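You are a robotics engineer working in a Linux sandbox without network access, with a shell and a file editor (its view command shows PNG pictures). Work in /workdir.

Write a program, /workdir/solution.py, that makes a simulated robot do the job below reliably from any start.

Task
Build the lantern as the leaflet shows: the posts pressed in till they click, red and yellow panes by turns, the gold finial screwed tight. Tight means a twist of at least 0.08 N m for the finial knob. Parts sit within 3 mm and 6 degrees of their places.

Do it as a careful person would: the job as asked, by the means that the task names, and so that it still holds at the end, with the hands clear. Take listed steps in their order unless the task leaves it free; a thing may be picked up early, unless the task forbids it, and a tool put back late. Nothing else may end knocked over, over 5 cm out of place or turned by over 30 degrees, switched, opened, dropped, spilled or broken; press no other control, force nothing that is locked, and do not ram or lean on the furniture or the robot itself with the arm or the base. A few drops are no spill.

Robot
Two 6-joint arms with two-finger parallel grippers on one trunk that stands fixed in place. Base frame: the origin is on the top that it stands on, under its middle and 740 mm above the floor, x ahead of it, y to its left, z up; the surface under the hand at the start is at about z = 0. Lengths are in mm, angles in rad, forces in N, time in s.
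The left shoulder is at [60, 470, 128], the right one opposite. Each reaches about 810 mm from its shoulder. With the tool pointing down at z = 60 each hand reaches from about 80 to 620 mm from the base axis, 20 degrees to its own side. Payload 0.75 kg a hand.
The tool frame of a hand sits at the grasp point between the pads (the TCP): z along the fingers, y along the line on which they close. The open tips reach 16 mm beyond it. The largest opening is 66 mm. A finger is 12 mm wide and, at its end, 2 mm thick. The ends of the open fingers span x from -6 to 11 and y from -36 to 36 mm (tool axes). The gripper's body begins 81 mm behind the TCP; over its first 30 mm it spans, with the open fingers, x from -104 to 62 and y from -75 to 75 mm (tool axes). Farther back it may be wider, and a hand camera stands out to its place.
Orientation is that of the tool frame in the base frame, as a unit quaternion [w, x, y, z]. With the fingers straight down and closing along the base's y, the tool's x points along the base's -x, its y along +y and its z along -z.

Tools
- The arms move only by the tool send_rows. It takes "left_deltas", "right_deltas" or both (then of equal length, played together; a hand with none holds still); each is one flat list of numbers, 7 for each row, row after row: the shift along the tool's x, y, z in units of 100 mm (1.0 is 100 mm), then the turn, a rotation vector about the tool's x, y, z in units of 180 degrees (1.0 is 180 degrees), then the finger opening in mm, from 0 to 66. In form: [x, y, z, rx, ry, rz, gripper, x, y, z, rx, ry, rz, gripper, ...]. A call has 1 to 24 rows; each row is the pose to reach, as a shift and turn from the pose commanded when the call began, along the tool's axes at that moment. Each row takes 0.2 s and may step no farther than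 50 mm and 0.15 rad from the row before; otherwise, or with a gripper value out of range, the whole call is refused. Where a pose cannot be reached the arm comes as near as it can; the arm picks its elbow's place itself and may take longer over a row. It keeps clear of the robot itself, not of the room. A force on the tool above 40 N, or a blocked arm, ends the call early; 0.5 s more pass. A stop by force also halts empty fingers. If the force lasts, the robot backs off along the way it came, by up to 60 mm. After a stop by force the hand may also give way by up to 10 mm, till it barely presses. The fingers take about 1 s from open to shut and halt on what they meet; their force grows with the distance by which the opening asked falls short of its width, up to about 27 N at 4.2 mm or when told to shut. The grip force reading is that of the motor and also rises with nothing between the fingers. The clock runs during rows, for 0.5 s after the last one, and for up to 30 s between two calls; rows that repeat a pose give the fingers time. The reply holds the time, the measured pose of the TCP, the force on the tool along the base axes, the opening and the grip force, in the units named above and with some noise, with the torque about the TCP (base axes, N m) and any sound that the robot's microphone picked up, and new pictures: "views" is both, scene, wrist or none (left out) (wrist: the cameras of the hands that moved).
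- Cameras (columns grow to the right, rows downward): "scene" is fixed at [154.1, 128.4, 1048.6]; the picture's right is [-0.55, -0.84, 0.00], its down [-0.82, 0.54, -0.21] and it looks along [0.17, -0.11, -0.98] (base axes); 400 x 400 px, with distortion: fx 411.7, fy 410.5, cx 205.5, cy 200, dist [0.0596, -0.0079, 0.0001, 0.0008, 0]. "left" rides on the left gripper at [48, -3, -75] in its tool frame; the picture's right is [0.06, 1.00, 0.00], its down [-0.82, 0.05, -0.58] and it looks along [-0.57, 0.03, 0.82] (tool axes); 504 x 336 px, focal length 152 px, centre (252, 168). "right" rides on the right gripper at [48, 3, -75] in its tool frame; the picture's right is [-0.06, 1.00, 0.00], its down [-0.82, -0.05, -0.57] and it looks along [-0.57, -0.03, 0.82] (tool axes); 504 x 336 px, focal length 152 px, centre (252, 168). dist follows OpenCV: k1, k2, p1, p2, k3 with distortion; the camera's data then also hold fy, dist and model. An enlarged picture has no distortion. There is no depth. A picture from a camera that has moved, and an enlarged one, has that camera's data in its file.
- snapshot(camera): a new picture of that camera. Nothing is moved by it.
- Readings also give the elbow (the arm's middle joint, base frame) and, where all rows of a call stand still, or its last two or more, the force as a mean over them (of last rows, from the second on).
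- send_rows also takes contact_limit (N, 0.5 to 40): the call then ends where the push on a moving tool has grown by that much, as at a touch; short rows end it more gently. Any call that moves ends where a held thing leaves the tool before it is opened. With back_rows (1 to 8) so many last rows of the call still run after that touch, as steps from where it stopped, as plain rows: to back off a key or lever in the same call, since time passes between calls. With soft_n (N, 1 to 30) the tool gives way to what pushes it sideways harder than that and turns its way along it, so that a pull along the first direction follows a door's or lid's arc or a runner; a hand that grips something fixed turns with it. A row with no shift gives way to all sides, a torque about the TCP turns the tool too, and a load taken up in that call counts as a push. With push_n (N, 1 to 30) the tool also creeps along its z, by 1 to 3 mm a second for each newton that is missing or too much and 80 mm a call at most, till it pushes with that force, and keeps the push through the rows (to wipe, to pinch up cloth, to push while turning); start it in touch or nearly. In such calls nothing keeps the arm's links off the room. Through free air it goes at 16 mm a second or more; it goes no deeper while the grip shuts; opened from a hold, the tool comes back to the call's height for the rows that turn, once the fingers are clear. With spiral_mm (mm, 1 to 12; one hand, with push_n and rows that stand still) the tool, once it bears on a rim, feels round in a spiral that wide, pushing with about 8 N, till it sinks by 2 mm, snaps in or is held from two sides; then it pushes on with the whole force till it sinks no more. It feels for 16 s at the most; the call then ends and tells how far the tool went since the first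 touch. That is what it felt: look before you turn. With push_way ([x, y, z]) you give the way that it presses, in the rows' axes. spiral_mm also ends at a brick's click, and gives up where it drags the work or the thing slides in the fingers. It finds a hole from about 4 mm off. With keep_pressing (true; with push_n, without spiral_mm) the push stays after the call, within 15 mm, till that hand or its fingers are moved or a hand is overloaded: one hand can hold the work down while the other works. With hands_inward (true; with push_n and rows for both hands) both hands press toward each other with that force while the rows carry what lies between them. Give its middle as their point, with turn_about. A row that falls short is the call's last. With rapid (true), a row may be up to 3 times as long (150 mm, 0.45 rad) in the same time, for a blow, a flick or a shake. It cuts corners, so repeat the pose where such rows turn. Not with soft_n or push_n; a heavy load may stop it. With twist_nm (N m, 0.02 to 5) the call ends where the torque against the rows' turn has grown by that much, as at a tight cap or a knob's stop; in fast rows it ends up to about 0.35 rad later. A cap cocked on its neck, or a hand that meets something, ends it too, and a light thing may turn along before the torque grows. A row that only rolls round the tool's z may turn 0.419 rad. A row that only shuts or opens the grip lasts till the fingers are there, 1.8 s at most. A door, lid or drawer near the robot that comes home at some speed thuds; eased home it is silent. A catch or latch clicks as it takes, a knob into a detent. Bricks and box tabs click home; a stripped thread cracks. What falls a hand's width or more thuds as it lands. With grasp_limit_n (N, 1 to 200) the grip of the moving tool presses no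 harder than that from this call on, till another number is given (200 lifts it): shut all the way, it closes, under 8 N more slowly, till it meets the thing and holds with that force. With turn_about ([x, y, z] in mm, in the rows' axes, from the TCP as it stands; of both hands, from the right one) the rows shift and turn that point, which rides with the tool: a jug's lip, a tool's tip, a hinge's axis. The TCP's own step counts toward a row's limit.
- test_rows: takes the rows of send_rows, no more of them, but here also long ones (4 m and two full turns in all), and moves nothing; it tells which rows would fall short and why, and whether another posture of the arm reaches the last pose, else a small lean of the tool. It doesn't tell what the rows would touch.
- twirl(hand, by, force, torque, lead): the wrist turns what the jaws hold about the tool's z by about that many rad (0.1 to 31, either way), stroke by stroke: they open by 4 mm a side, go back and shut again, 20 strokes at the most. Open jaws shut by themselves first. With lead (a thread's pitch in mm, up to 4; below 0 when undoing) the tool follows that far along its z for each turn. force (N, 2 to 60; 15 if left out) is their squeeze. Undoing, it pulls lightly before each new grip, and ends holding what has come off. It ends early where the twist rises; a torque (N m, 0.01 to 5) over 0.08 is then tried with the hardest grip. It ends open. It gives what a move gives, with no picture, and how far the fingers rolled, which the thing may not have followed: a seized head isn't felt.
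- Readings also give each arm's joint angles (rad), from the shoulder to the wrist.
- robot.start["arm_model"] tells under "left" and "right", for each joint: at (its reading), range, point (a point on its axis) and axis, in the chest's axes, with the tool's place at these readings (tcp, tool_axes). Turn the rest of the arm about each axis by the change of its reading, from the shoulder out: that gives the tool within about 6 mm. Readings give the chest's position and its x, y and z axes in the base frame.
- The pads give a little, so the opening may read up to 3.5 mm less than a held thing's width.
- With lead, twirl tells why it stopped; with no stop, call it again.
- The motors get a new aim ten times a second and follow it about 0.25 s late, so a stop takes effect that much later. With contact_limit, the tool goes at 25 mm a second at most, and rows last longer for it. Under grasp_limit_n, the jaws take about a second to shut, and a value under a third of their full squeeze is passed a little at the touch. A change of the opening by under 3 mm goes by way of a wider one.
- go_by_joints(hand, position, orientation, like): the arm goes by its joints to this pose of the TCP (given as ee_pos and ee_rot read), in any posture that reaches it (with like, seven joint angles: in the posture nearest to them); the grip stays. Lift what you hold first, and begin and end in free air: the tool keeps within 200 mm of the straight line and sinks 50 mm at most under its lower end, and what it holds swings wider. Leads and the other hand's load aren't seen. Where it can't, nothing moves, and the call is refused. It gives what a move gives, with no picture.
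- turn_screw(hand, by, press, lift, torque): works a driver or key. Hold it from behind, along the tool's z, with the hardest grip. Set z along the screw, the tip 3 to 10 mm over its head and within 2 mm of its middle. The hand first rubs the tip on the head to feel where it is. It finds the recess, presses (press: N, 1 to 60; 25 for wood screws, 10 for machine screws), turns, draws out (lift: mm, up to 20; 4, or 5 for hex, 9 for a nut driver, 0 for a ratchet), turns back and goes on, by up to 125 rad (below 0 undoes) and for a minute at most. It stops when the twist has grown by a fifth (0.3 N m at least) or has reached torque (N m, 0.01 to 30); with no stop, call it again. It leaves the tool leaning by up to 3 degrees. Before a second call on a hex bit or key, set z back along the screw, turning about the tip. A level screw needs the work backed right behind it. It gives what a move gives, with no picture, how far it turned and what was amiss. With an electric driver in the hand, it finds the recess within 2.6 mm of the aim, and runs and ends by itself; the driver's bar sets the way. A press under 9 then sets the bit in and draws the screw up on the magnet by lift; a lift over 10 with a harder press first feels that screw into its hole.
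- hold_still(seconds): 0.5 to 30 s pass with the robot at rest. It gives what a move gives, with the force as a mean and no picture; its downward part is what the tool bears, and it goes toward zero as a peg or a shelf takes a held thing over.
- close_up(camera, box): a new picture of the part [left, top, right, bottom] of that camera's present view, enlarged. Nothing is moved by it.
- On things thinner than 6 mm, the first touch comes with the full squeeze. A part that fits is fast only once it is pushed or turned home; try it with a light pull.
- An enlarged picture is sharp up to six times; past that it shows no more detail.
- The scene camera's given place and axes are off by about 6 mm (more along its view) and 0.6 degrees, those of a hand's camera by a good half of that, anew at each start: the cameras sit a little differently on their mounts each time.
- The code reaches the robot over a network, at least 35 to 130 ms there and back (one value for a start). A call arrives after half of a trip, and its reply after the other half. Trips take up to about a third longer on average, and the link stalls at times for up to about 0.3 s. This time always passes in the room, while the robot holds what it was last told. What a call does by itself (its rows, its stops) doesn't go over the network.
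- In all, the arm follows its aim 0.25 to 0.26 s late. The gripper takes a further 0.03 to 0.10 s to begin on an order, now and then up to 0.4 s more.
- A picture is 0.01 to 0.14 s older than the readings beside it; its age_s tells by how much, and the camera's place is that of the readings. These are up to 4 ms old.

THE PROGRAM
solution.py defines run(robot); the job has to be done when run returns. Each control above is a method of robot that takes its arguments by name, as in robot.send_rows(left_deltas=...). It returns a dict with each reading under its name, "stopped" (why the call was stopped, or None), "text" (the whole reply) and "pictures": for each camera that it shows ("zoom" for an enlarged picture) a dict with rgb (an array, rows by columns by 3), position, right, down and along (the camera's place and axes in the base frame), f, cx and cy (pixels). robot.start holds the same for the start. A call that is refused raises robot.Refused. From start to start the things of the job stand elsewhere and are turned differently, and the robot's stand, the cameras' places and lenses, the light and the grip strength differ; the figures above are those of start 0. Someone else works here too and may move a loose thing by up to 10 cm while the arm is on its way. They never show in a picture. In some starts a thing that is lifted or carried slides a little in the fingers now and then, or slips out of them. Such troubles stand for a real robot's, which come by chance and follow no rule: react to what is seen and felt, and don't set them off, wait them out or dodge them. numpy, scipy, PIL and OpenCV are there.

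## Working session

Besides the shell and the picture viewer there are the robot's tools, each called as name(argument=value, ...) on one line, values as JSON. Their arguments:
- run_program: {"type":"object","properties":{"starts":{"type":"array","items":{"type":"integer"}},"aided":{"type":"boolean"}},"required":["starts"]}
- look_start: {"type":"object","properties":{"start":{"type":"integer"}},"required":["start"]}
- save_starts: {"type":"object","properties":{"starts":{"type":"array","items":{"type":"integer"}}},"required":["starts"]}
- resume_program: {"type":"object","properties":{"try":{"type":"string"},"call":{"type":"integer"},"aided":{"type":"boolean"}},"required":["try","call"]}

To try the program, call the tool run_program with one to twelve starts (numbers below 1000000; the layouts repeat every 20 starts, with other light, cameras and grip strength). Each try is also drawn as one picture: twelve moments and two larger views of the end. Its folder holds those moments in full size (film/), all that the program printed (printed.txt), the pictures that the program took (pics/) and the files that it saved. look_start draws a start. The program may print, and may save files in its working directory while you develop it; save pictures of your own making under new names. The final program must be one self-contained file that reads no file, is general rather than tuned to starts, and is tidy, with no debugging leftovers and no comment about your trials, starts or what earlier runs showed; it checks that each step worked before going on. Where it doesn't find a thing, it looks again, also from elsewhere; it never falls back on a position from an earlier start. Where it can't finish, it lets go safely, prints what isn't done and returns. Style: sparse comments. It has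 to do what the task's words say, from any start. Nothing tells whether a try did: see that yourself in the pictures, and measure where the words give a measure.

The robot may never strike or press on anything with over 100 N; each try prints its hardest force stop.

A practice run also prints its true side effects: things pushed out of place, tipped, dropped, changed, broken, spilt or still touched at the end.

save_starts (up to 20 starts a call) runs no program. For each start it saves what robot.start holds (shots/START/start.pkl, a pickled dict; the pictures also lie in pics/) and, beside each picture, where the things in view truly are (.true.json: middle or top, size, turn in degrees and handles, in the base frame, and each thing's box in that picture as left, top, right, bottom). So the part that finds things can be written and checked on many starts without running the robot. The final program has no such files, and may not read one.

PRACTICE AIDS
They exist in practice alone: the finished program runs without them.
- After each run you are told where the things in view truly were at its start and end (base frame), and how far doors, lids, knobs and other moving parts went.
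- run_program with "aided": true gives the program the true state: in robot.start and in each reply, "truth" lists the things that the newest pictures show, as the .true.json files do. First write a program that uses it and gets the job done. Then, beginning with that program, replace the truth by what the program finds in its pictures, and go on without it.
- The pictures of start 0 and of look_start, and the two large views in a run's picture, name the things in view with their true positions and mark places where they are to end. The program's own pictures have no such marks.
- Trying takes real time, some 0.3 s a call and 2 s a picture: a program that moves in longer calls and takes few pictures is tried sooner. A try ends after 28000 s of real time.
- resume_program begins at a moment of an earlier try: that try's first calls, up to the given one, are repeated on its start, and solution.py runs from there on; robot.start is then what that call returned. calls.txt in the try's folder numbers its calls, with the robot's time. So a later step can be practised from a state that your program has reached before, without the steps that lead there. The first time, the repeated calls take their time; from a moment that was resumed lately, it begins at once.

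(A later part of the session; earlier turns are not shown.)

```bash
cd /workdir/dev; cat parts/00_head* parts/10_arm*
```

```text
"""Builds the New Year lantern: candle, posts, panes, frame, roof, finial.

Lengths are in mm, angles in rad, poses are 4 x 4 matrices in the base frame.
"""
import copy

import cv2
import numpy as np
from scipy.ndimage import binary_opening, gaussian_filter1d
from scipy.optimize import least_squares
from scipy.sparse.csgraph import dijkstra
from scipy.spatial.transform import Rotation

DEG = np.pi / 180
SIXTH = np.pi / 3
UP = np.array([0.0, 0.0, 1.0])


class Trouble(Exception):
    """A step did not work out."""


# ---------------------------------------------------------------- poses

def rot(v):
    return cv2.Rodrigues(np.array(v, float))[0]


def rotvec(R):
    return Rotation.from_matrix(R).as_rotvec()


def pose(p=(0, 0, 0), R=None):
    T = np.eye(4)
    T[:3, 3] = p
    if R is not None:
        T[:3, :3] = R
    return T


def flat(x, y, z=0.0, yaw=0.0):
    return pose((x, y, z), rot(UP * yaw))


def inv(T):
    return pose(-T[:3, :3].T @ T[:3, 3], T[:3, :3].T)


def step(x):
    return pose(x[:3], rot(x[3:]))


def gap_between(A, B):
    """Shift and turn from pose A to pose B, along A's axes."""
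    D = inv(A) @ B
    return np.r_[D[:3, 3], rotvec(D[:3, :3])]


def carried(T):
    """The matrix that gives a small shift and turn of frame T as one of its parent frame."""
    R = T[:3, :3]
    return np.block([[R, np.cross(T[:3, 3], R.T).T], [np.zeros((3, 3)), R]])


def apply(T, P):
    return np.asarray(P, float) @ T[:3, :3].T + T[:3, 3]


def raised(T, dz):
    return pose(UP * dz) @ T


def yaw_of(T):
    return np.arctan2(T[1, 0], T[0, 0])


def wrap(a, period=2 * np.pi):
    return (a + period / 2) % period - period / 2


def polar(r, a, z=0.0):
    return np.array([r * np.cos(a), r * np.sin(a), z])


def pointing(p, heading, lean=0.0):
    """Tool pose whose camera looks toward `heading`, the fingers leaning that way."""
    return pose(p, rot(UP * heading) @ np.diag([-1.0, 1, -1]) @ rot((0, -lean, 0)))


def norm(v):
    return np.linalg.norm(v, axis=-1)


# ---------------------------------------------------------------- arms

JOINTS = [0, 1, 3, 4, 5, 6]
STIFFNESS = np.array([43, 265, 227, 78, 37, 10.4])
FRICTION = np.array([2.2, 5.6, 8.3, 2.7, 2.7, 2.0]) * 1e-3
MASSES = np.array([0.56, 0.69, 0.02, 0.05])
FULL_OPEN = 66.0
PADS = np.array([3.0, 0.0, 10.0])
FINGER = np.array([(8.2, 0, 18), (-1.7, 0, 18), (-1.7, 2, 18), (8.2, 2, 18),
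                   (26, 6, -60), (-30, 6, -60), (-30, 36, -60), (26, 36, -60)])


class Arm:
    """One arm: its kinematics as read, its calibration, and a servo for its soft joints."""

    def __init__(self, robot, hand):
        self.robot, self.hand = robot, hand
        start = robot.start
        model = start["arm_model"][hand]
        chest = np.array(start[hand + "_ee_pos"]) - model["tcp"]
        self.at = np.array(model["at"])[JOINTS]
        self.limits = np.array(model["range"])[JOINTS] + (0.08, -0.08)
        self.limits[2, 0] = 0.25
        self.points = np.array(model["point"])[JOINTS] + chest
        self.axes = np.array(model["axis"])[JOINTS]
        self.axes /= norm(self.axes)[:, None]
        self.cross = np.array([np.cross(np.eye(3), a) for a in self.axes])
        self.home = pose(model["tcp"] + chest,
                         Rotation.from_matrix(np.array(model["tool_axes"]).T).as_matrix())
        self.shoulder = self.points[1]
        self.side = np.sign(self.shoulder[1])
        self.lens_data = start["pictures"][hand]
        self.mount = inv(self.home) @ camera_pose(self.lens_data)
        self.lens = self.mount.copy()
        self.error = np.zeros(15)
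        self.grip = FULL_OPEN
        self.load, self.hold = None, np.eye(4)
        self.table = None
        self.heard = ""
        self.take_in(start)
        self.lose_aim()

    def links(self, q):
        """Each link's displacement from the model's posture; q may be a stack."""
        turn = (q - self.at)[..., None, None]
        R = np.eye(3) + np.sin(turn) * self.cross + (1 - np.cos(turn)) * (self.cross @ self.cross)
        T = np.zeros(R.shape[:-2] + (4, 4))
        T[..., :3, :3] = R
        T[..., :3, 3] = self.points - (R @ self.points[..., None])[..., 0]
        T[..., 3, 3] = 1
        for i in range(1, 6):
            T[..., i, :, :] = T[..., i - 1, :, :] @ T[..., i, :, :]
        return T

    def read_pose(self, q):
        return self.links(q)[..., 5, :, :] @ self.home

    def camera(self, q, error=None):
        e = self.error if error is None else error
        return pose(e[12:]) @ self.read_pose(q + e[:6]) @ self.mount @ step(e[6:12])

    def tool(self, q=None):
        """Where the fingers truly are."""
        return self.camera(self.q if q is None else q) @ inv(self.lens)

    def screws(self, q):
        T = self.links(q)
        points = (T[:, :3, :3] @ self.points[..., None])[..., 0] + T[:, :3, 3]
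        return points, (T[:, :3, :3] @ self.axes[..., None])[..., 0]

    def jacobian(self, q, point):
        points, axes = self.screws(q)
        return np.c_[np.cross(axes, point - points), axes].T

    def solve(self, forward, T, q):
        for _ in range(25):
            F = forward(q)
            miss = np.r_[T[:3, 3] - F[:3, 3], 200 * rotvec(T[:3, :3] @ F[:3, :3].T)]
            if norm(miss) < 0.01:
                return q
            J = self.jacobian(q, F[:3, 3]) * np.repeat([1, 200], 3)[:, None]
            dq = np.linalg.solve(J.T @ J + np.eye(6), J.T @ miss)
            q = q + dq * min(1, 0.6 / abs(dq).max())
            q[2] = max(q[2], 0.04)
        return None

    def heading(self, p):
        return np.arctan2(p[1] - self.shoulder[1], p[0] - self.shoulder[0])

    def reach(self, T, near=None):
        """Joint angles that put the fingers at T, or None."""
        wrist = apply(T, (0, 0, -norm(self.points[4] - self.home[:3, 3])))
        span = norm(self.points[2] - self.shoulder) + norm(self.points[4] - self.points[2])
        if norm(wrist - self.shoulder) > span + 10:
            return None
        if near is None:
            heading = self.heading(wrist)
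            roll = wrap(np.arctan2(-T[0, 1], T[1, 1]) - heading) * self.side
            near = np.array([-heading * self.side, 0.4, 1.1, 0, 1.4, roll])
        q = self.solve(self.tool, T, near)
        if q is None or (q < self.limits[:, 0]).any() or (q > self.limits[:, 1]).any():
            return None
        return q

    def weight_levers(self, q):
        points, axes = self.screws(q)
        hand = apply(self.read_pose(q), [(0, 0, 0), (-100, 0, 0)])
        lever = [np.cross(axes, c - points)[:, 2] * (np.arange(6) <= last)
                 for c, last in zip((points[2], points[4], *hand), (1, 3, 5, 5))]
        return np.array(lever).T * 9.81e-3

    def sag(self, q):
        """How far the joints' aims lie from q when they just carry the arm."""
        return self.weight_levers(q) @ MASSES / STIFFNESS + (0, -0.0018, 0, 0, 0.001, 0)

    def band(self, q):
        """How far an aim may lead a joint before friction lets it go."""
        return FRICTION + (0, 0.48 * abs(self.sag(q)[1]), 0, 0, 0, 0)

    def take_in(self, reply):
        self.q = np.array(reply[self.hand + "_joint angles"])[JOINTS]
        self.gap = reply[self.hand + "_finger_gap"]
        self.sharpen(np.zeros(3), reply[self.hand + "_ee_pos"])
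        self.heard += str(reply.get("heard", ""))

    def sharpen(self, point, read):
        """Refines the rounded joint angles by the read place of a point of the tool."""
        place = apply(self.read_pose(self.q), point)
        J = self.jacobian(self.q, place)[:3]
        self.q = self.q + J.T @ np.linalg.solve(J @ J.T + 4e4 * np.eye(3), read - place)

    def call(self, tool, **arguments):
        try:
            reply = getattr(self.robot, tool)(**arguments)
        except self.robot.Refused as refusal:
            raise Trouble(f"{tool} refused: {refusal}")
        self.take_in(reply)
        return reply

    def lose_aim(self):
        self.aim = self.read_pose(self.q + self.sag(self.q))

    def fix_aim(self):
        """Gives an absolute aim, from which the relative rows are then counted."""
        x, y, z, w = Rotation.from_matrix(self.aim[:3, :3]).as_quat()
        self.call("go_by_joints", hand=self.hand, position=self.aim[:3, 3].tolist(),
                  orientation=[w, x, y, z], like=np.insert(self.q, 2, 0).tolist())

    def send(self, aims, grip=None, **options):
        """Sends joint aims as rows; raises Trouble if the robot stops."""
        self.grip = self.grip if grip is None else grip
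        todo = list(self.read_pose(np.array(aims)))
        while todo:
            rows, last = [], self.aim
            while todo and len(rows) < 24:
                d = gap_between(last, todo[0])
                n = int(max(norm(d[:3]) / 48, norm(d[3:]) / 0.145)) + 1
                last = last @ step(d / n) if n > 1 else todo.pop(0)
                d = gap_between(self.aim, last)
                rows.append([*d[:3] / 100, *d[3:] / np.pi, self.grip])
            reply = self.call("send_rows", **{self.hand + "_deltas": np.ravel(rows).tolist()}, **options)
            self.aim = last
            if reply["stopped"] or "out of reach" in reply["text"]:
                self.lose_aim()
            if reply["stopped"]:
                raise Trouble(f"{self.hand} arm stopped: {reply['stopped']}")

    def follow(self, path, grip=None, **options):
        """Runs through the joint path, leading each joint by its sag and friction."""
        moves = np.diff([self.q, *path], axis=0)
        ways = np.sign(moves) * (abs(moves) > 1e-4)
        ways[:, abs(moves).sum(0) < 4e-4] = 0
        aims = [q + self.sag(q) + self.band(q) * way
                for q, way in zip([self.q, *path], [0.85 * ways[0], *ways])]
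        self.send(aims + [aims[-1]] * 2 + [path[-1] + self.sag(path[-1])], grip, **options)

    def give(self, q, point, force):
        """How far the joints' aims must lead q for this point of the tool to exert the force."""
        J = self.jacobian(q, apply(self.tool(q), point))[:3]
        return J.T @ force / 1000 / STIFFNESS

    def press(self, T, point, force, rows=4):
        """Moves to T and then bears straight down with this force, in N, at the point."""
        path = self.line(T, 3)
        q = path[-1]
        lead = self.sag(q) + self.band(q) * (0, 1, 0, 0, 0, 0)
        load = self.give(q, point, -UP * force)
        self.send([p + lead for p in path] + [q + lead + load * min(k / rows, 1) for k in range(1, rows + 3)])

    def relax(self):
        self.send([self.q + self.sag(self.q)])

    def settle(self, q, point, within, tries=6):
        """Nudges the lighter joints till this point of the tool is where q puts it, seen from above."""
        goal = apply(self.tool(q), point)
        lead, rest = np.zeros(6), self.q
        for _ in range(tries):
            miss = (goal - apply(self.tool(), point))[:2]
            if norm(miss) < within:
                break
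            J = self.jacobian(self.q, goal)[:2][:, [0, 4]]
            dq = np.zeros(6)
            dq[[0, 4]] = np.linalg.solve(J, miss)
            dq[[0, 4]] *= abs(dq[[0, 4]]) * norm(J.T) > 0.5 * within
            target = np.where([1, 0, 0, 0, 1, 0], self.q + dq, rest)
            self.send([target + self.sag(q) + lead + 0.8 * self.band(q) * np.sign(dq)])
            lead += 0.6 * (target - self.q) * (dq != 0)
        return lead

    def strain(self, tools):
        """How awkward each of these tool poses is for the arm."""
        wrist = tools[..., :3, 3] - 200 * tools[..., :3, 2] - self.shoulder
        heading = np.arctan2(wrist[..., 1], wrist[..., 0])
        roll = wrap(np.arctan2(-tools[..., 0, 1], tools[..., 1, 1]) - heading)
        aside = tools[..., 1, 2] * np.cos(heading) - tools[..., 0, 2] * np.sin(heading)
        cost = (np.maximum(norm(wrist) - 555, 0) / 25) ** 2 + 0.25 * roll ** 2 + 3 * aside ** 2
        return np.where((norm(wrist) < 599) & (abs(roll) < 2.7), cost, np.inf)

    def spaced(self, corners, pace):
        """Rows along a joint path with these corners, easing in and out of each leg."""
        path = []
        for a, b in zip(corners, corners[1:]):
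            probes = self.read_pose(np.linspace(a, b, 5))[:, :3, 3]
            n = int(max(norm(np.diff(probes, axis=0)).sum() / pace, abs(b - a).max() / 0.11)) + 1
            rates = np.minimum(np.minimum(np.arange(1, n + 3), np.arange(n + 2, 0, -1)), 2.5)
            path += [a + (b - a) * s for s in np.cumsum(rates) / rates.sum()]
        return path

    def line(self, T, pace):
        """Joint path on the straight line from here to T."""
        here, q, path = self.tool(), self.q, []
        d = gap_between(here, T)
        n = int(max(norm(d[:3]) / pace, norm(d[3:]) * 150 / pace)) + 1
        for k in range(1, n + 1):
            q = self.solve(self.tool, here @ step(d * k / n), q)
            if q is None:
                raise Trouble(f"out of the {self.hand} arm's reach")
            path.append(q)
        return path

    def glide(self, T, pace=10.0, **options):
        self.follow(self.line(T, pace), **options)

    def set_grip(self, grip, **options):
        self.grip = grip
        self.call("send_rows", **{self.hand + "_deltas": [0, 0, 0, 0, 0, 0, grip]}, **options)

    def roll(self, by, pace=0.4, **options):
        """Turns the wrist alone; gives whether it was stopped, and the twist that it bears."""
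        n = int(abs(by) / pace) + 1
        rows = [[0, 0, 0, 0, 0, by * min(k / n, 1) / np.pi, self.grip] for k in range(1, n + 3)]
        reply = self.call("send_rows", **{self.hand + "_deltas": np.ravel(rows).tolist()}, **options)
        self.aim = self.aim @ flat(0, 0, 0, by)
        if reply["stopped"]:
            self.lose_aim()
        return bool(reply["stopped"]), -self.tool()[:3, 2] @ reply[self.hand + "_torque"]

    def grips(self, kind):
        return max(kind.width - 4.5, kind.width / 2) < self.gap < kind.width + 2

    def held(self):
        return self.tool() @ self.hold

    def look(self, points=None):
        """A view, enlarged so that it just takes in these points."""
        if points is None:
            picture = self.robot.snapshot(camera=self.hand)["pictures"][self.hand]
        else:
            picture = self.robot.close_up(camera=self.hand, box=self.box_around(points))["pictures"]["zoom"]
        self.sharpen(self.mount[:3, 3], picture["position"])
        view = View(picture, self.camera(self.q))
        view.q, view.tool, view.table = self.q, self.tool(), self.table
        for side in (1, -1):
            view.cover(apply(view.tool, (FINGER + (0, self.gap / 2, 0)) * (1, side, 1)))
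        view.cover(apply(view.tool, rectangle(10, 75, -62) - (10, 0, 0)))
        if self.load:
            self.load.T = self.held()
        return view

    def box_around(self, points):
        whole = self.lens_data
        X = apply(inv(self.camera(self.q)), points)
        X = X[X[:, 2] > 10]
        size = np.array(whole["rgb"].shape[1::-1])
        low, high = np.zeros(2), size
        if len(X):
            uv = np.clip((whole["cx"], whole["cy"]) + whole["f"] * X[:, :2] / X[:, 2:], 0, size)
            low, high = uv.min(0), uv.max(0)
        span = size * np.clip(np.ceil(((high - low) / size).max() * 168), 28, 160) / 168
        corner = np.clip((low + high - span) / 2, 0, size - span).round()
        return [int(round(v)) for v in (*corner, *(corner + span))]


def camera_pose(picture):
    R = np.array([picture["right"], picture["down"], picture["along"]]).T
    return pose(picture["position"], Rotation.from_matrix(R).as_matrix())
```

```bash
cd /workdir/dev; cat parts/20_vision* parts/30_shapes*
```

```text
# ---------------------------------------------------------------- edges

# An edge sample is a row: point, tangent, outward direction, and the weights of
# red, green and blue whose sum rises outward (all zero: any contrast).
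ANY = (0, 0, 0)
REDDER = (1, 0, 0)
GREYER = (-0.5, 0, 0.5)
LESS_GOLD = (0, -0.5, 0.5)
LESS_GREEN = (0.3, -0.6, 0.3)
BRIGHTER = (0.33, 0.34, 0.33)
DARKER = (-0.33, -0.34, -0.33)


def segment(a, b, outward, rise, spacing=4.0, trim=1.0):
    a, b = np.array(a, float), np.array(b, float)
    length = norm(b - a)
    along = np.linspace(trim, length - trim, max(2, int(length / spacing)))[:, None]
    tangent = (b - a) / length
    return np.c_[a + along * tangent, np.tile(np.r_[tangent, outward, rise], (len(along), 1))]


def outline(corners, rise, spacing=4.0, trim=1.0):
    corners = np.array(corners, float)
    middle = corners.mean(0)
    return np.vstack([segment(a, b, (a + b) / 2 - middle, rise, spacing, trim)
                      for a, b in zip(corners, np.roll(corners, -1, 0))])


def hexagon(radius, z=0.0):
    return np.array([polar(radius, k * SIXTH, z) for k in range(6)])


def arc(middle, radius, rise, n=16, toward=0.0, half=np.pi):
    a = toward + half * (2 * np.arange(n) + 1 - n) / n
    out = np.c_[np.cos(a), np.sin(a), 0 * a]
    return np.c_[middle + radius * out, np.cross(UP, out), out, np.tile(rise, (n, 1))]


def flanks(eye, low, high, rise, spacing=4.0):
    """The two outlines of an upright cone or cylinder between two (radius, z)."""
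    toward = np.arctan2(eye[1], eye[0])
    slope = (high[0] - low[0]) / (high[1] - low[1])
    spread = np.arccos(np.clip((low[0] + slope * (eye[2] - low[1])) / norm(eye[:2]), -1, 1))
    return np.vstack([segment(polar(low[0], a, low[1]), polar(high[0], a, high[1]),
                              polar(1, a), rise, spacing, 0.5)
                      for a in (toward - spread, toward + spread)])


def lathe(eye, profile, rise, spacing):
    """The outline of a turned body with this profile of (radius, z)."""
    radii, heights = np.array(profile, float).T
    edges = np.vstack([arc((0, 0, z), r, rise, int(2 * np.pi * r / spacing) + 4) for r, z in profile]
                      + [flanks(eye, a, b, rise, spacing) for a, b in zip(profile, profile[1:])])
    z = np.r_[heights, np.arange(heights[0], heights[-1], 0.5)]
    along = (z - eye[2]) / (edges[:, 2:3] - eye[2])
    off_axis = norm(eye[:2] + along[..., None] * (edges[:, None, :2] - eye[:2]))
    return edges[(off_axis - np.interp(z, heights, radii)).min(1) > -0.05]


def prism(eye, corners, height, rise, spacing):
    """The outline of a convex upright prism on these corners."""
    ends = np.roll(corners, -1, 0)
    outward = np.cross(ends - corners, UP)
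    outward /= norm(outward)[:, None]
    facing = ((eye - corners) * outward).sum(1) > 0
    top, edges = UP * height, []
    for k, (a, b) in enumerate(zip(corners, ends)):
        edges.append(segment(a, b, -UP, rise, spacing) if facing[k]
                     else segment(a + top, b + top, outward[k], rise, spacing))
        if facing[k] != facing[k - 1]:
            edges.append(segment(a, a + top, outward[k - facing[k]], rise, spacing))
    return np.vstack(edges)


def moved(T, edges):
    R = T[:3, :3].T
    return np.c_[apply(T, edges[:, :3]), edges[:, 3:6] @ R, edges[:, 6:9] @ R, edges[:, 9:]]


class View:
    """A picture and the camera's pose; `covered` marks what the hand hides."""

    def __init__(self, picture, T=None):
        self.rgb = picture["rgb"]
        self.light = (self.rgb.astype(np.float32) / 255) ** 2.2
        self.f = picture["f"]
        self.centre = np.array([picture["cx"], picture["cy"]]) - 0.5
        self.size = np.array(self.rgb.shape[1::-1])
        self.T = camera_pose(picture) if T is None else T
        self.covered = np.zeros(self.rgb.shape[:2], np.uint8)

    def pixels(self, P):
        X = apply(inv(self.T), P)
        return np.where(X[..., 2:] > 3, self.centre + self.f * X[..., :2] / np.maximum(X[..., 2:], 3), -1e4)

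    def sample(self, image, uv, outside=0.0):
        uv = np.clip(uv, -1e4, 1e4).astype(np.float32)
        return cv2.remap(image, uv[..., 0], uv[..., 1], cv2.INTER_LINEAR, borderValue=outside)

    def cover(self, P, margin=3):
        uv = self.pixels(P)
        uv = uv[uv[:, 0] != -1e4]
        if len(uv) > 2:
            hull = cv2.convexHull(np.clip(uv, -2e4, 2e4).astype(np.int32))
            cv2.fillConvexPoly(self.covered, hull, 255)
            cv2.polylines(self.covered, [hull], True, 255, 2 * margin)

    def without(self, things):
        """The same view with these things marked as covering it."""
        view = copy.copy(self)
        view.covered = self.covered.copy()
        for thing in things:
            for hull in thing.kind.hulls:
                view.cover(apply(thing.T, hull))
        return view

    def shows(self, P, border=3):
        uv = self.pixels(P)
        inside = ((uv > border) & (uv < self.size - border - 1)).all(-1)
        return inside & (self.sample(self.covered, uv[None])[0] == 0)

    def find_edges(self, edges, reach):
        """For each sample: the picture's nearest matching edge, its normal, and its strength."""
        uv = self.pixels(edges[:, :3])
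        along = self.pixels(edges[:, :3] + 0.05 * edges[:, 3:6]) - uv
        along /= norm(along)[:, None] + 1e-12
        normal = along[:, ::-1] * (-1, 1)
        out = self.pixels(edges[:, :3] + 0.01 * edges[:, 6:9]) - uv
        normal *= np.where((out * normal).sum(1) < 0, -1, 1)[:, None]
        s = np.arange(-reach - 3, reach + 3.1, 0.5)
        line = uv[:, None] + s[:, None] * normal[:, None]
        profile = sum(self.sample(self.light, line + k * along[:, None]) for k in (-1.5, 0, 1.5)) / 3
        level = gaussian_filter1d(profile, 8, axis=1) + 0.008
        slope = gaussian_filter1d(profile, 1.8, axis=1, order=1)
        rise = edges[:, None, 9:]

        def rate(change):
            return np.where(rise.any(2), (change * rise).sum(2), norm(change) / 1.7)

        score = rate(slope / level[:, [len(s) // 2]])
        peaks = np.zeros_like(score)
        is_peak = (score[:, 1:-1] >= score[:, :-2]) & (score[:, 1:-1] > score[:, 2:])
        peaks[:, 1:-1] = np.where(is_peak, rate(slope / level)[:, 1:-1], 0)
        ranked = np.minimum(peaks, 0.5 * peaks + 0.05) * np.exp(-(s / reach) ** 2) * (abs(s) <= reach)
        best, k = np.clip(ranked.argmax(1), 1, len(s) - 2), np.arange(len(edges))
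        a, b, c = score[k, best - 1], score[k, best], score[k, best + 1]
        offset = s[best] + np.clip(0.25 * (a - c) / np.minimum(a - 2 * b + c, -1e-9), -0.5, 0.5)
        return uv + offset[:, None] * normal, normal, peaks[k, best] * (ranked[k, best] > 0)


class Fit:
    """A pose fitted to the edges in some sights, each a view and a shape.

    `doubt` is the spread of the guess (shift and turn along its own axes, or a covariance);
    `slack` is how far, in mm, the edges are looked for at first.
    """

    def __init__(self, sights, guess, doubt, slack, start=None):
        doubt = np.array(doubt, float)
        prior = np.linalg.inv(np.diag(doubt ** 2) if doubt.ndim == 1 else doubt)
        self.T = guess if start is None else start
        for shrink in (1, 0.7, 0.45, 0.25, 0.1, 0):
            found = [self.match(view, shape, slack * shrink) for view, shape in sights]
            for _ in range(3):
                self.info, pull = np.zeros((6, 6)), np.zeros(6)
                self.seen = self.good = 0
                for match in found:
                    pull += self.weigh(*match)
                pull += prior @ gap_between(guess, self.T)
                self.T = self.T @ step(-np.linalg.solve(self.info + prior, pull))
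        self.share = self.good / max(self.seen, 1)
        off = gap_between(guess, self.T)
        self.merit = self.good - 0.5 * off @ prior @ off
        self.doubt = np.linalg.inv(self.info + prior)

    def match(self, view, shape, slack):
        eye = apply(inv(self.T), view.T[:3, 3])
        edges = shape(eye)
        edges = edges[view.shows(apply(self.T, edges[:, :3]))]
        if not len(edges):
            return view, edges[:, :3], np.zeros((0, 2)), np.zeros((0, 2)), np.zeros(0), 1
        reach = max(2.5, slack * view.f / np.median(norm(edges[:, :3] - eye)))
        return (view, edges[:, :3], *view.find_edges(moved(self.T, edges), reach), reach)

    def weigh(self, view, points, target, normal, strength, reach):
        C = inv(view.T) @ self.T
        X = apply(C, points)
        X[:, 2] = np.maximum(X[:, 2], 3)
        miss = ((view.centre + view.f * X[:, :2] / X[:, 2:] - target) * normal).sum(1)
        push = np.c_[normal, -(normal * X[:, :2]).sum(1) / X[:, 2]] * view.f / X[:, 2:] @ C[:3, :3]
        J = np.c_[push, np.cross(points, push)]
        weight = np.clip(strength / 0.04 - 0.25, 0, 1) / (1 + (miss / (0.4 * reach)) ** 2) ** 2
        weight *= (2.5 / reach) ** 0.5
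        self.info += J.T @ (J * weight[:, None])
        self.seen += len(points)
        self.good += int(((abs(miss) < 1.2) & (strength > 0.02)).sum())
        return J.T @ (weight * miss)


def best_fit(sights, guess, doubt, slack, starts=()):
    return max((Fit(sights, guess, doubt, slack, start) for start in [guess, *starts]), key=lambda fit: fit.merit)


# ---------------------------------------------------------------- shapes

BASE_TOP = 30.0
HOLE_RING = 68.0
SLOT_RING = HOLE_RING * np.cos(SIXTH / 2)


def rectangle(half_x, half_y, z=0.0):
    return np.array([(half_x, half_y, z), (-half_x, half_y, z),
                     (-half_x, -half_y, z), (half_x, -half_y, z)])


def hole_place(k):
    return flat(*polar(HOLE_RING, k * SIXTH), k * SIXTH)


def slot_place(k):
    return flat(*polar(SLOT_RING, (k + 0.5) * SIXTH), (k + 0.5) * SIXTH)


BASE_EDGES = np.vstack(
    [arc(hole_place(k)[:3, 3], 4.3, REDDER, 12) for k in range(6)]
    + [outline(apply(slot_place(k), rectangle(2.8, 25.45)), REDDER) for k in range(6)]
    + [arc(np.zeros(3), 19.7, ANY, 24), outline(hexagon(88), ANY, 6, 3)])


def base_edges(eye):
    return BASE_EDGES


def finger_edges(gap):
    corners = np.array([(11.29, 10.02, 0), (7.78, 1.62, 18.39), (8.23, -0.07, 17.25),
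                        (-1.68, -0.15, 17.16), (-8.11, 1.67, 0)]) + (0, gap / 2, 0)
    sides = [(0, (0, 1, 0)), (2, (0, -1, 0)), (3, (-1, -1, 0))]
    return np.vstack([segment(corners[i] * flip, corners[i + 1] * flip, out * flip, BRIGHTER, 1.5)
                      for i, out in sides for flip in (np.ones(3), np.array([1, -1, 1]))])


def post_edges(eye):
    near = np.arctan2(eye[1], eye[0])
    return np.vstack([flanks(eye, (7.33, 28), (7.33, 116), ANY, 5),
                      flanks(eye, (7.33, 122), (7.33, 133), ANY, 3),
                      arc((0, 0, 11), 7.33, ANY, 11, near, 1.2),
                      arc((0, 0, 26.7), 7.33, DARKER, 11, near, 1.2),
                      arc((0, 0, 120.8), 7.33, DARKER, 9, near, 1.2),
                      arc((0, 0, 133), 7.33, ANY, 16, near, 2.4),
                      arc((0, 0, 133), 3.7, LESS_GOLD, 6, near, 1.2),
                      flanks(eye, (3.7, 133), (3.7, 138.3), LESS_GOLD, 1.5),
                      flanks(eye, (3.7, 138.3), (1.25, 145.5), LESS_GOLD, 1.5),
                      arc((0, 0, 145.5), 1.25, LESS_GOLD, 3, near + np.pi, 1.0)])


def crown_edges(places):
    """The shape made by the tops of posts that stand at these places."""
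    def edges(eye):
        tops = np.vstack([moved(T, post_edges(apply(inv(T), eye))) for T in places])
        return tops[tops[:, 2] > 105]
    return edges


def pane_edges(eye):
    ends = [segment((-2.5, y, z), (2.5, y, z), out, rise, 0.6, 0.6) for y in (-25, 25)
            for z, out, rise in ((132, (0, y, 0), ANY), (2.7, -UP, GREYER)) if z > 99 or y * eye[1] > 625]
    return np.vstack([prism(eye, rectangle(2.5, 25, 2.7), 129.3, GREYER, 3), *ends])


def candle_edges(eye):
    near = np.arctan2(eye[1], eye[0])
    return np.vstack([flanks(eye, (19.1, 3), (19.1, 54), ANY, 4), arc((0, 0, 54.6), 19, ANY, 14, near, 1.6),
                      arc((0, 0, 56), 16.6, ANY, 24), arc((0, 0, 0), 19.1, ANY, 12, near, 1.0),
                      lathe(eye, [(4.1, 59), (0.85, 71)], GREYER, 2.5)])


FRAME_EDGES = np.vstack([outline(hexagon(89.6, 14), ANY, 6, 3), outline(hexagon(52, 14), ANY, 5, 3)]
                        + [arc(polar(HOLE_RING, k * SIXTH, 14), 4.85, ANY, 10) for k in range(6)])


def frame_edges(eye):
    return FRAME_EDGES


ROOF_EDGES = np.vstack(
    [outline(hexagon(84.3, 12.5), GREYER, 5, 4), outline(hexagon(16.1, 59.7), ANY, 4, 2)]
    + [moved(flat(0, 0, 0, k * SIXTH), segment((r0, y, z0), (r1, y, z1), (0, y, 0), LESS_GREEN, 7, 3))
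       for k in range(6) for y in (-1.05, 1.05)
       for r0, z0, r1, z1 in ((84.3, 13, 45.2, 22.1), (45.2, 22.1, 16.5, 40.4))])


def roof_edges(eye):
    sight = eye - ROOF_EDGES[:, :3]
    share = np.clip(-(ROOF_EDGES[:, :2] * sight[:, :2]).sum(1) / norm(sight[:, :2]) ** 2, 0, 1)
    nearest = ROOF_EDGES[:, :3] + share[:, None] * sight
    hidden = (share > 0) & (norm(nearest[:, :2]) < np.interp(nearest[:, 2], (22, 40, 66, 67), (45, 18, 18, -1)))
    return ROOF_EDGES[~hidden | (ROOF_EDGES[:, 2] > 59)]


def finial_edges(eye):
    profile = [(11.5, 0), (11.5, 10), (10.8, 10.5), (13.4, 14), (13.4, 26), (6, 32.5), (7, 36.5), (2, 43)]
    return lathe(eye, profile, GREYER, 2.0)


def ring_of(radius, n, *rest):
    return [(*polar(radius, 2 * np.pi * k / n)[:2], *rest) for k in range(n)]


def rings(radius, n, *heights):
    return [point for z in heights for point in ring_of(radius, n, z)]


def hex_rings(*sizes):
    """Points along hexagons given as (radius, z)."""
    return [a + (b - a) * s for size in sizes for s in (0, 0.25, 0.5, 0.75)
            for a, b in zip(hexagon(*size), np.roll(hexagon(*size), 1, 0))]


def grasps(point, heading, leans, best=5):
    """Tool poses in a part's frame, the pads on `point`, each with what speaks against it."""
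    return [(pointing(point, heading, lean * DEG) @ pose(-PADS), ((lean - best) / 22) ** 2) for lean in leans]


class Kind:
    """What is known of a sort of part.

    solids: upright cylinders (x, y, radius, bottom, top) that fill it
    folds: the number of turns about its axis that leave it the same
    marks: points that have its tint, and points around it that have not
    rest: its height as laid out
    width, opening: the fingers' gap on it, and around it
    brink: how far over their grip the fingers just clear it
    entry: how far it goes into its seat from the first touch
    """

    def __init__(self, name, edges, solids, folds, tint=None, marks=(), rest=0.0,
                 grips=(), width=0, opening=0, brink=0, entry=0):
        self.name, self.edges, self.folds, self.tint, self.marks, self.rest = name, edges, folds, tint, marks, rest
        self.grips, self.width, self.opening, self.brink, self.entry = grips, width, opening, brink, entry
        self.solids = np.array(solids, float)
        self.height = self.solids[:, 4].max()
        self.turns = np.array([flat(0, 0, 0, 2 * np.pi * k / folds) for k in range(folds)])
        balls = []
        for x, y, r, low, high in solids:
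            inset = min(r, (high - low) / 2)
            n = 1 + int(np.ceil((high - low - 2 * inset) / max(r, 12)))
            balls += [(x, y, z, r) for z in np.linspace(low + inset, high - inset, n)]
        self.balls = np.array(balls)
        self.hulls = [np.array([polar(r * 1.04, a, z) + (x, y, 0) for z in (low, high)
                                for a in np.arange(12) * np.pi / 6]) for x, y, r, low, high in solids]


def board(name, half_x, half_y):
    return Kind(name, None, [(x, y, 24, 0, 17) for x in np.linspace(17 - half_x, half_x - 17, 5)
                             for y in np.linspace(17 - half_y, half_y - 17, 5)], 2)


BASE = Kind("base", base_edges, [(0, 0, 90, -BASE_TOP, 0)], 6, rest=BASE_TOP)
HOLDER = board("post holder", 48, 75)
RACK = board("pane rack", 70, 82)
CANDLE = Kind("candle", candle_edges, [(0, 0, 19, 0, 56), (0, 0, 4.5, 56, 72)], 24,
              "cream", (rings(12, 8, 10, 30, 50), rings(32, 12, 10, 50)),
              grips=grasps((0, 0, 42), 0, range(0, 50, 7)), width=38, opening=58, brink=40, entry=12)
POST = Kind("post", post_edges, [(0, 0, 4, 0, 10), (0, 0, 7.5, 10, 134), (0, 0, 4, 134, 146)], 24,
            "brown", (rings(0, 1, 39, 69, 99, 124), rings(18, 8, 69, 124)), rest=6,
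            grips=grasps((0, 0, 108), 0, range(12, 45, 6)), width=15, opening=30, brink=50, entry=11)
PANE = Kind("pane", pane_edges, [(0, y, 3.2, 0, 132) for y in np.linspace(-22, 22, 7)], 2,
            None, ([(0, y, z) for y in (-20, 0, 20) for z in (25, 75, 125)],
                   [(0, y, z) for y in (-31, 31) for z in (25, 75, 125)]
                   + [(x, y, z) for y in (-15, 15) for x, z in ((-12, 125), (0, 145), (12, 125))]), rest=5,
            grips=grasps((0, 0, 112), np.pi / 2, range(0, 40, 7), 14), width=5, opening=20, brink=34, entry=12)
FRAME = Kind("frame", frame_edges, ring_of(69, 18, 18, 0, 14), 6,
             "brown", (hex_rings((58, 15), (84, 15)), hex_rings((36, 5), (102, 5))),
             grips=[grip for turn in (-1, 1) for grip in
                    grasps(polar(61.5, SIXTH / 2, 10.5), (0.5 + 1.5 * turn) * SIXTH, range(0, 30, 7))],
             width=33, opening=52, brink=22, entry=13)
ROOF = Kind("roof", roof_edges, ring_of(66, 18, 16, 0, 18) + [(0, 0, 50, 0, 26), (0, 0, 30, 20, 38),
                                                              (0, 0, 16, 35, 60), (0, 0, 3, 60, 70)], 6,
            "red", (hex_rings((40, 25), (79, 10)), hex_rings((91, 10))),
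            grips=grasps((0, 0, 52), 0, range(0, 36, 7)), width=28, opening=48, brink=34, entry=9)
FINIAL = Kind("finial", finial_edges, [(0, 0, 13.5, 0, 43)], 24,
              "yellow", (rings(7, 6, 5, 15, 25), rings(26, 12, 5, 25)),
              grips=grasps((0, 0, 21), 0, range(0, 50, 7)), width=27, opening=48, brink=36, entry=10)


class Thing:
    def __init__(self, kind, T=None, tint=None):
        self.kind, self.tint = kind, tint or kind.tint
        self.T = pose(UP * kind.rest) if T is None else T
        self.seat, self.placed = None, False
        self.sunk = 12.0 if kind is PANE else -np.inf

    def edges(self, eye):
        edges = self.kind.edges(eye)
        return edges[edges[:, 2] > self.sunk]

    def points(self, grow=0.0):
        P = np.vstack(self.kind.hulls)
        return apply(self.T, P + grow * np.sign(P - P.mean(0)))

    def middle(self):
        return apply(self.T, UP * self.kind.height / 2)

    def solids(self):
        S = self.kind.solids
        return np.c_[apply(self.T, S[:, :3] * (1, 1, 0))[:, :2], S[:, 2], S[:, 3:] + self.T[2, 3]]
```

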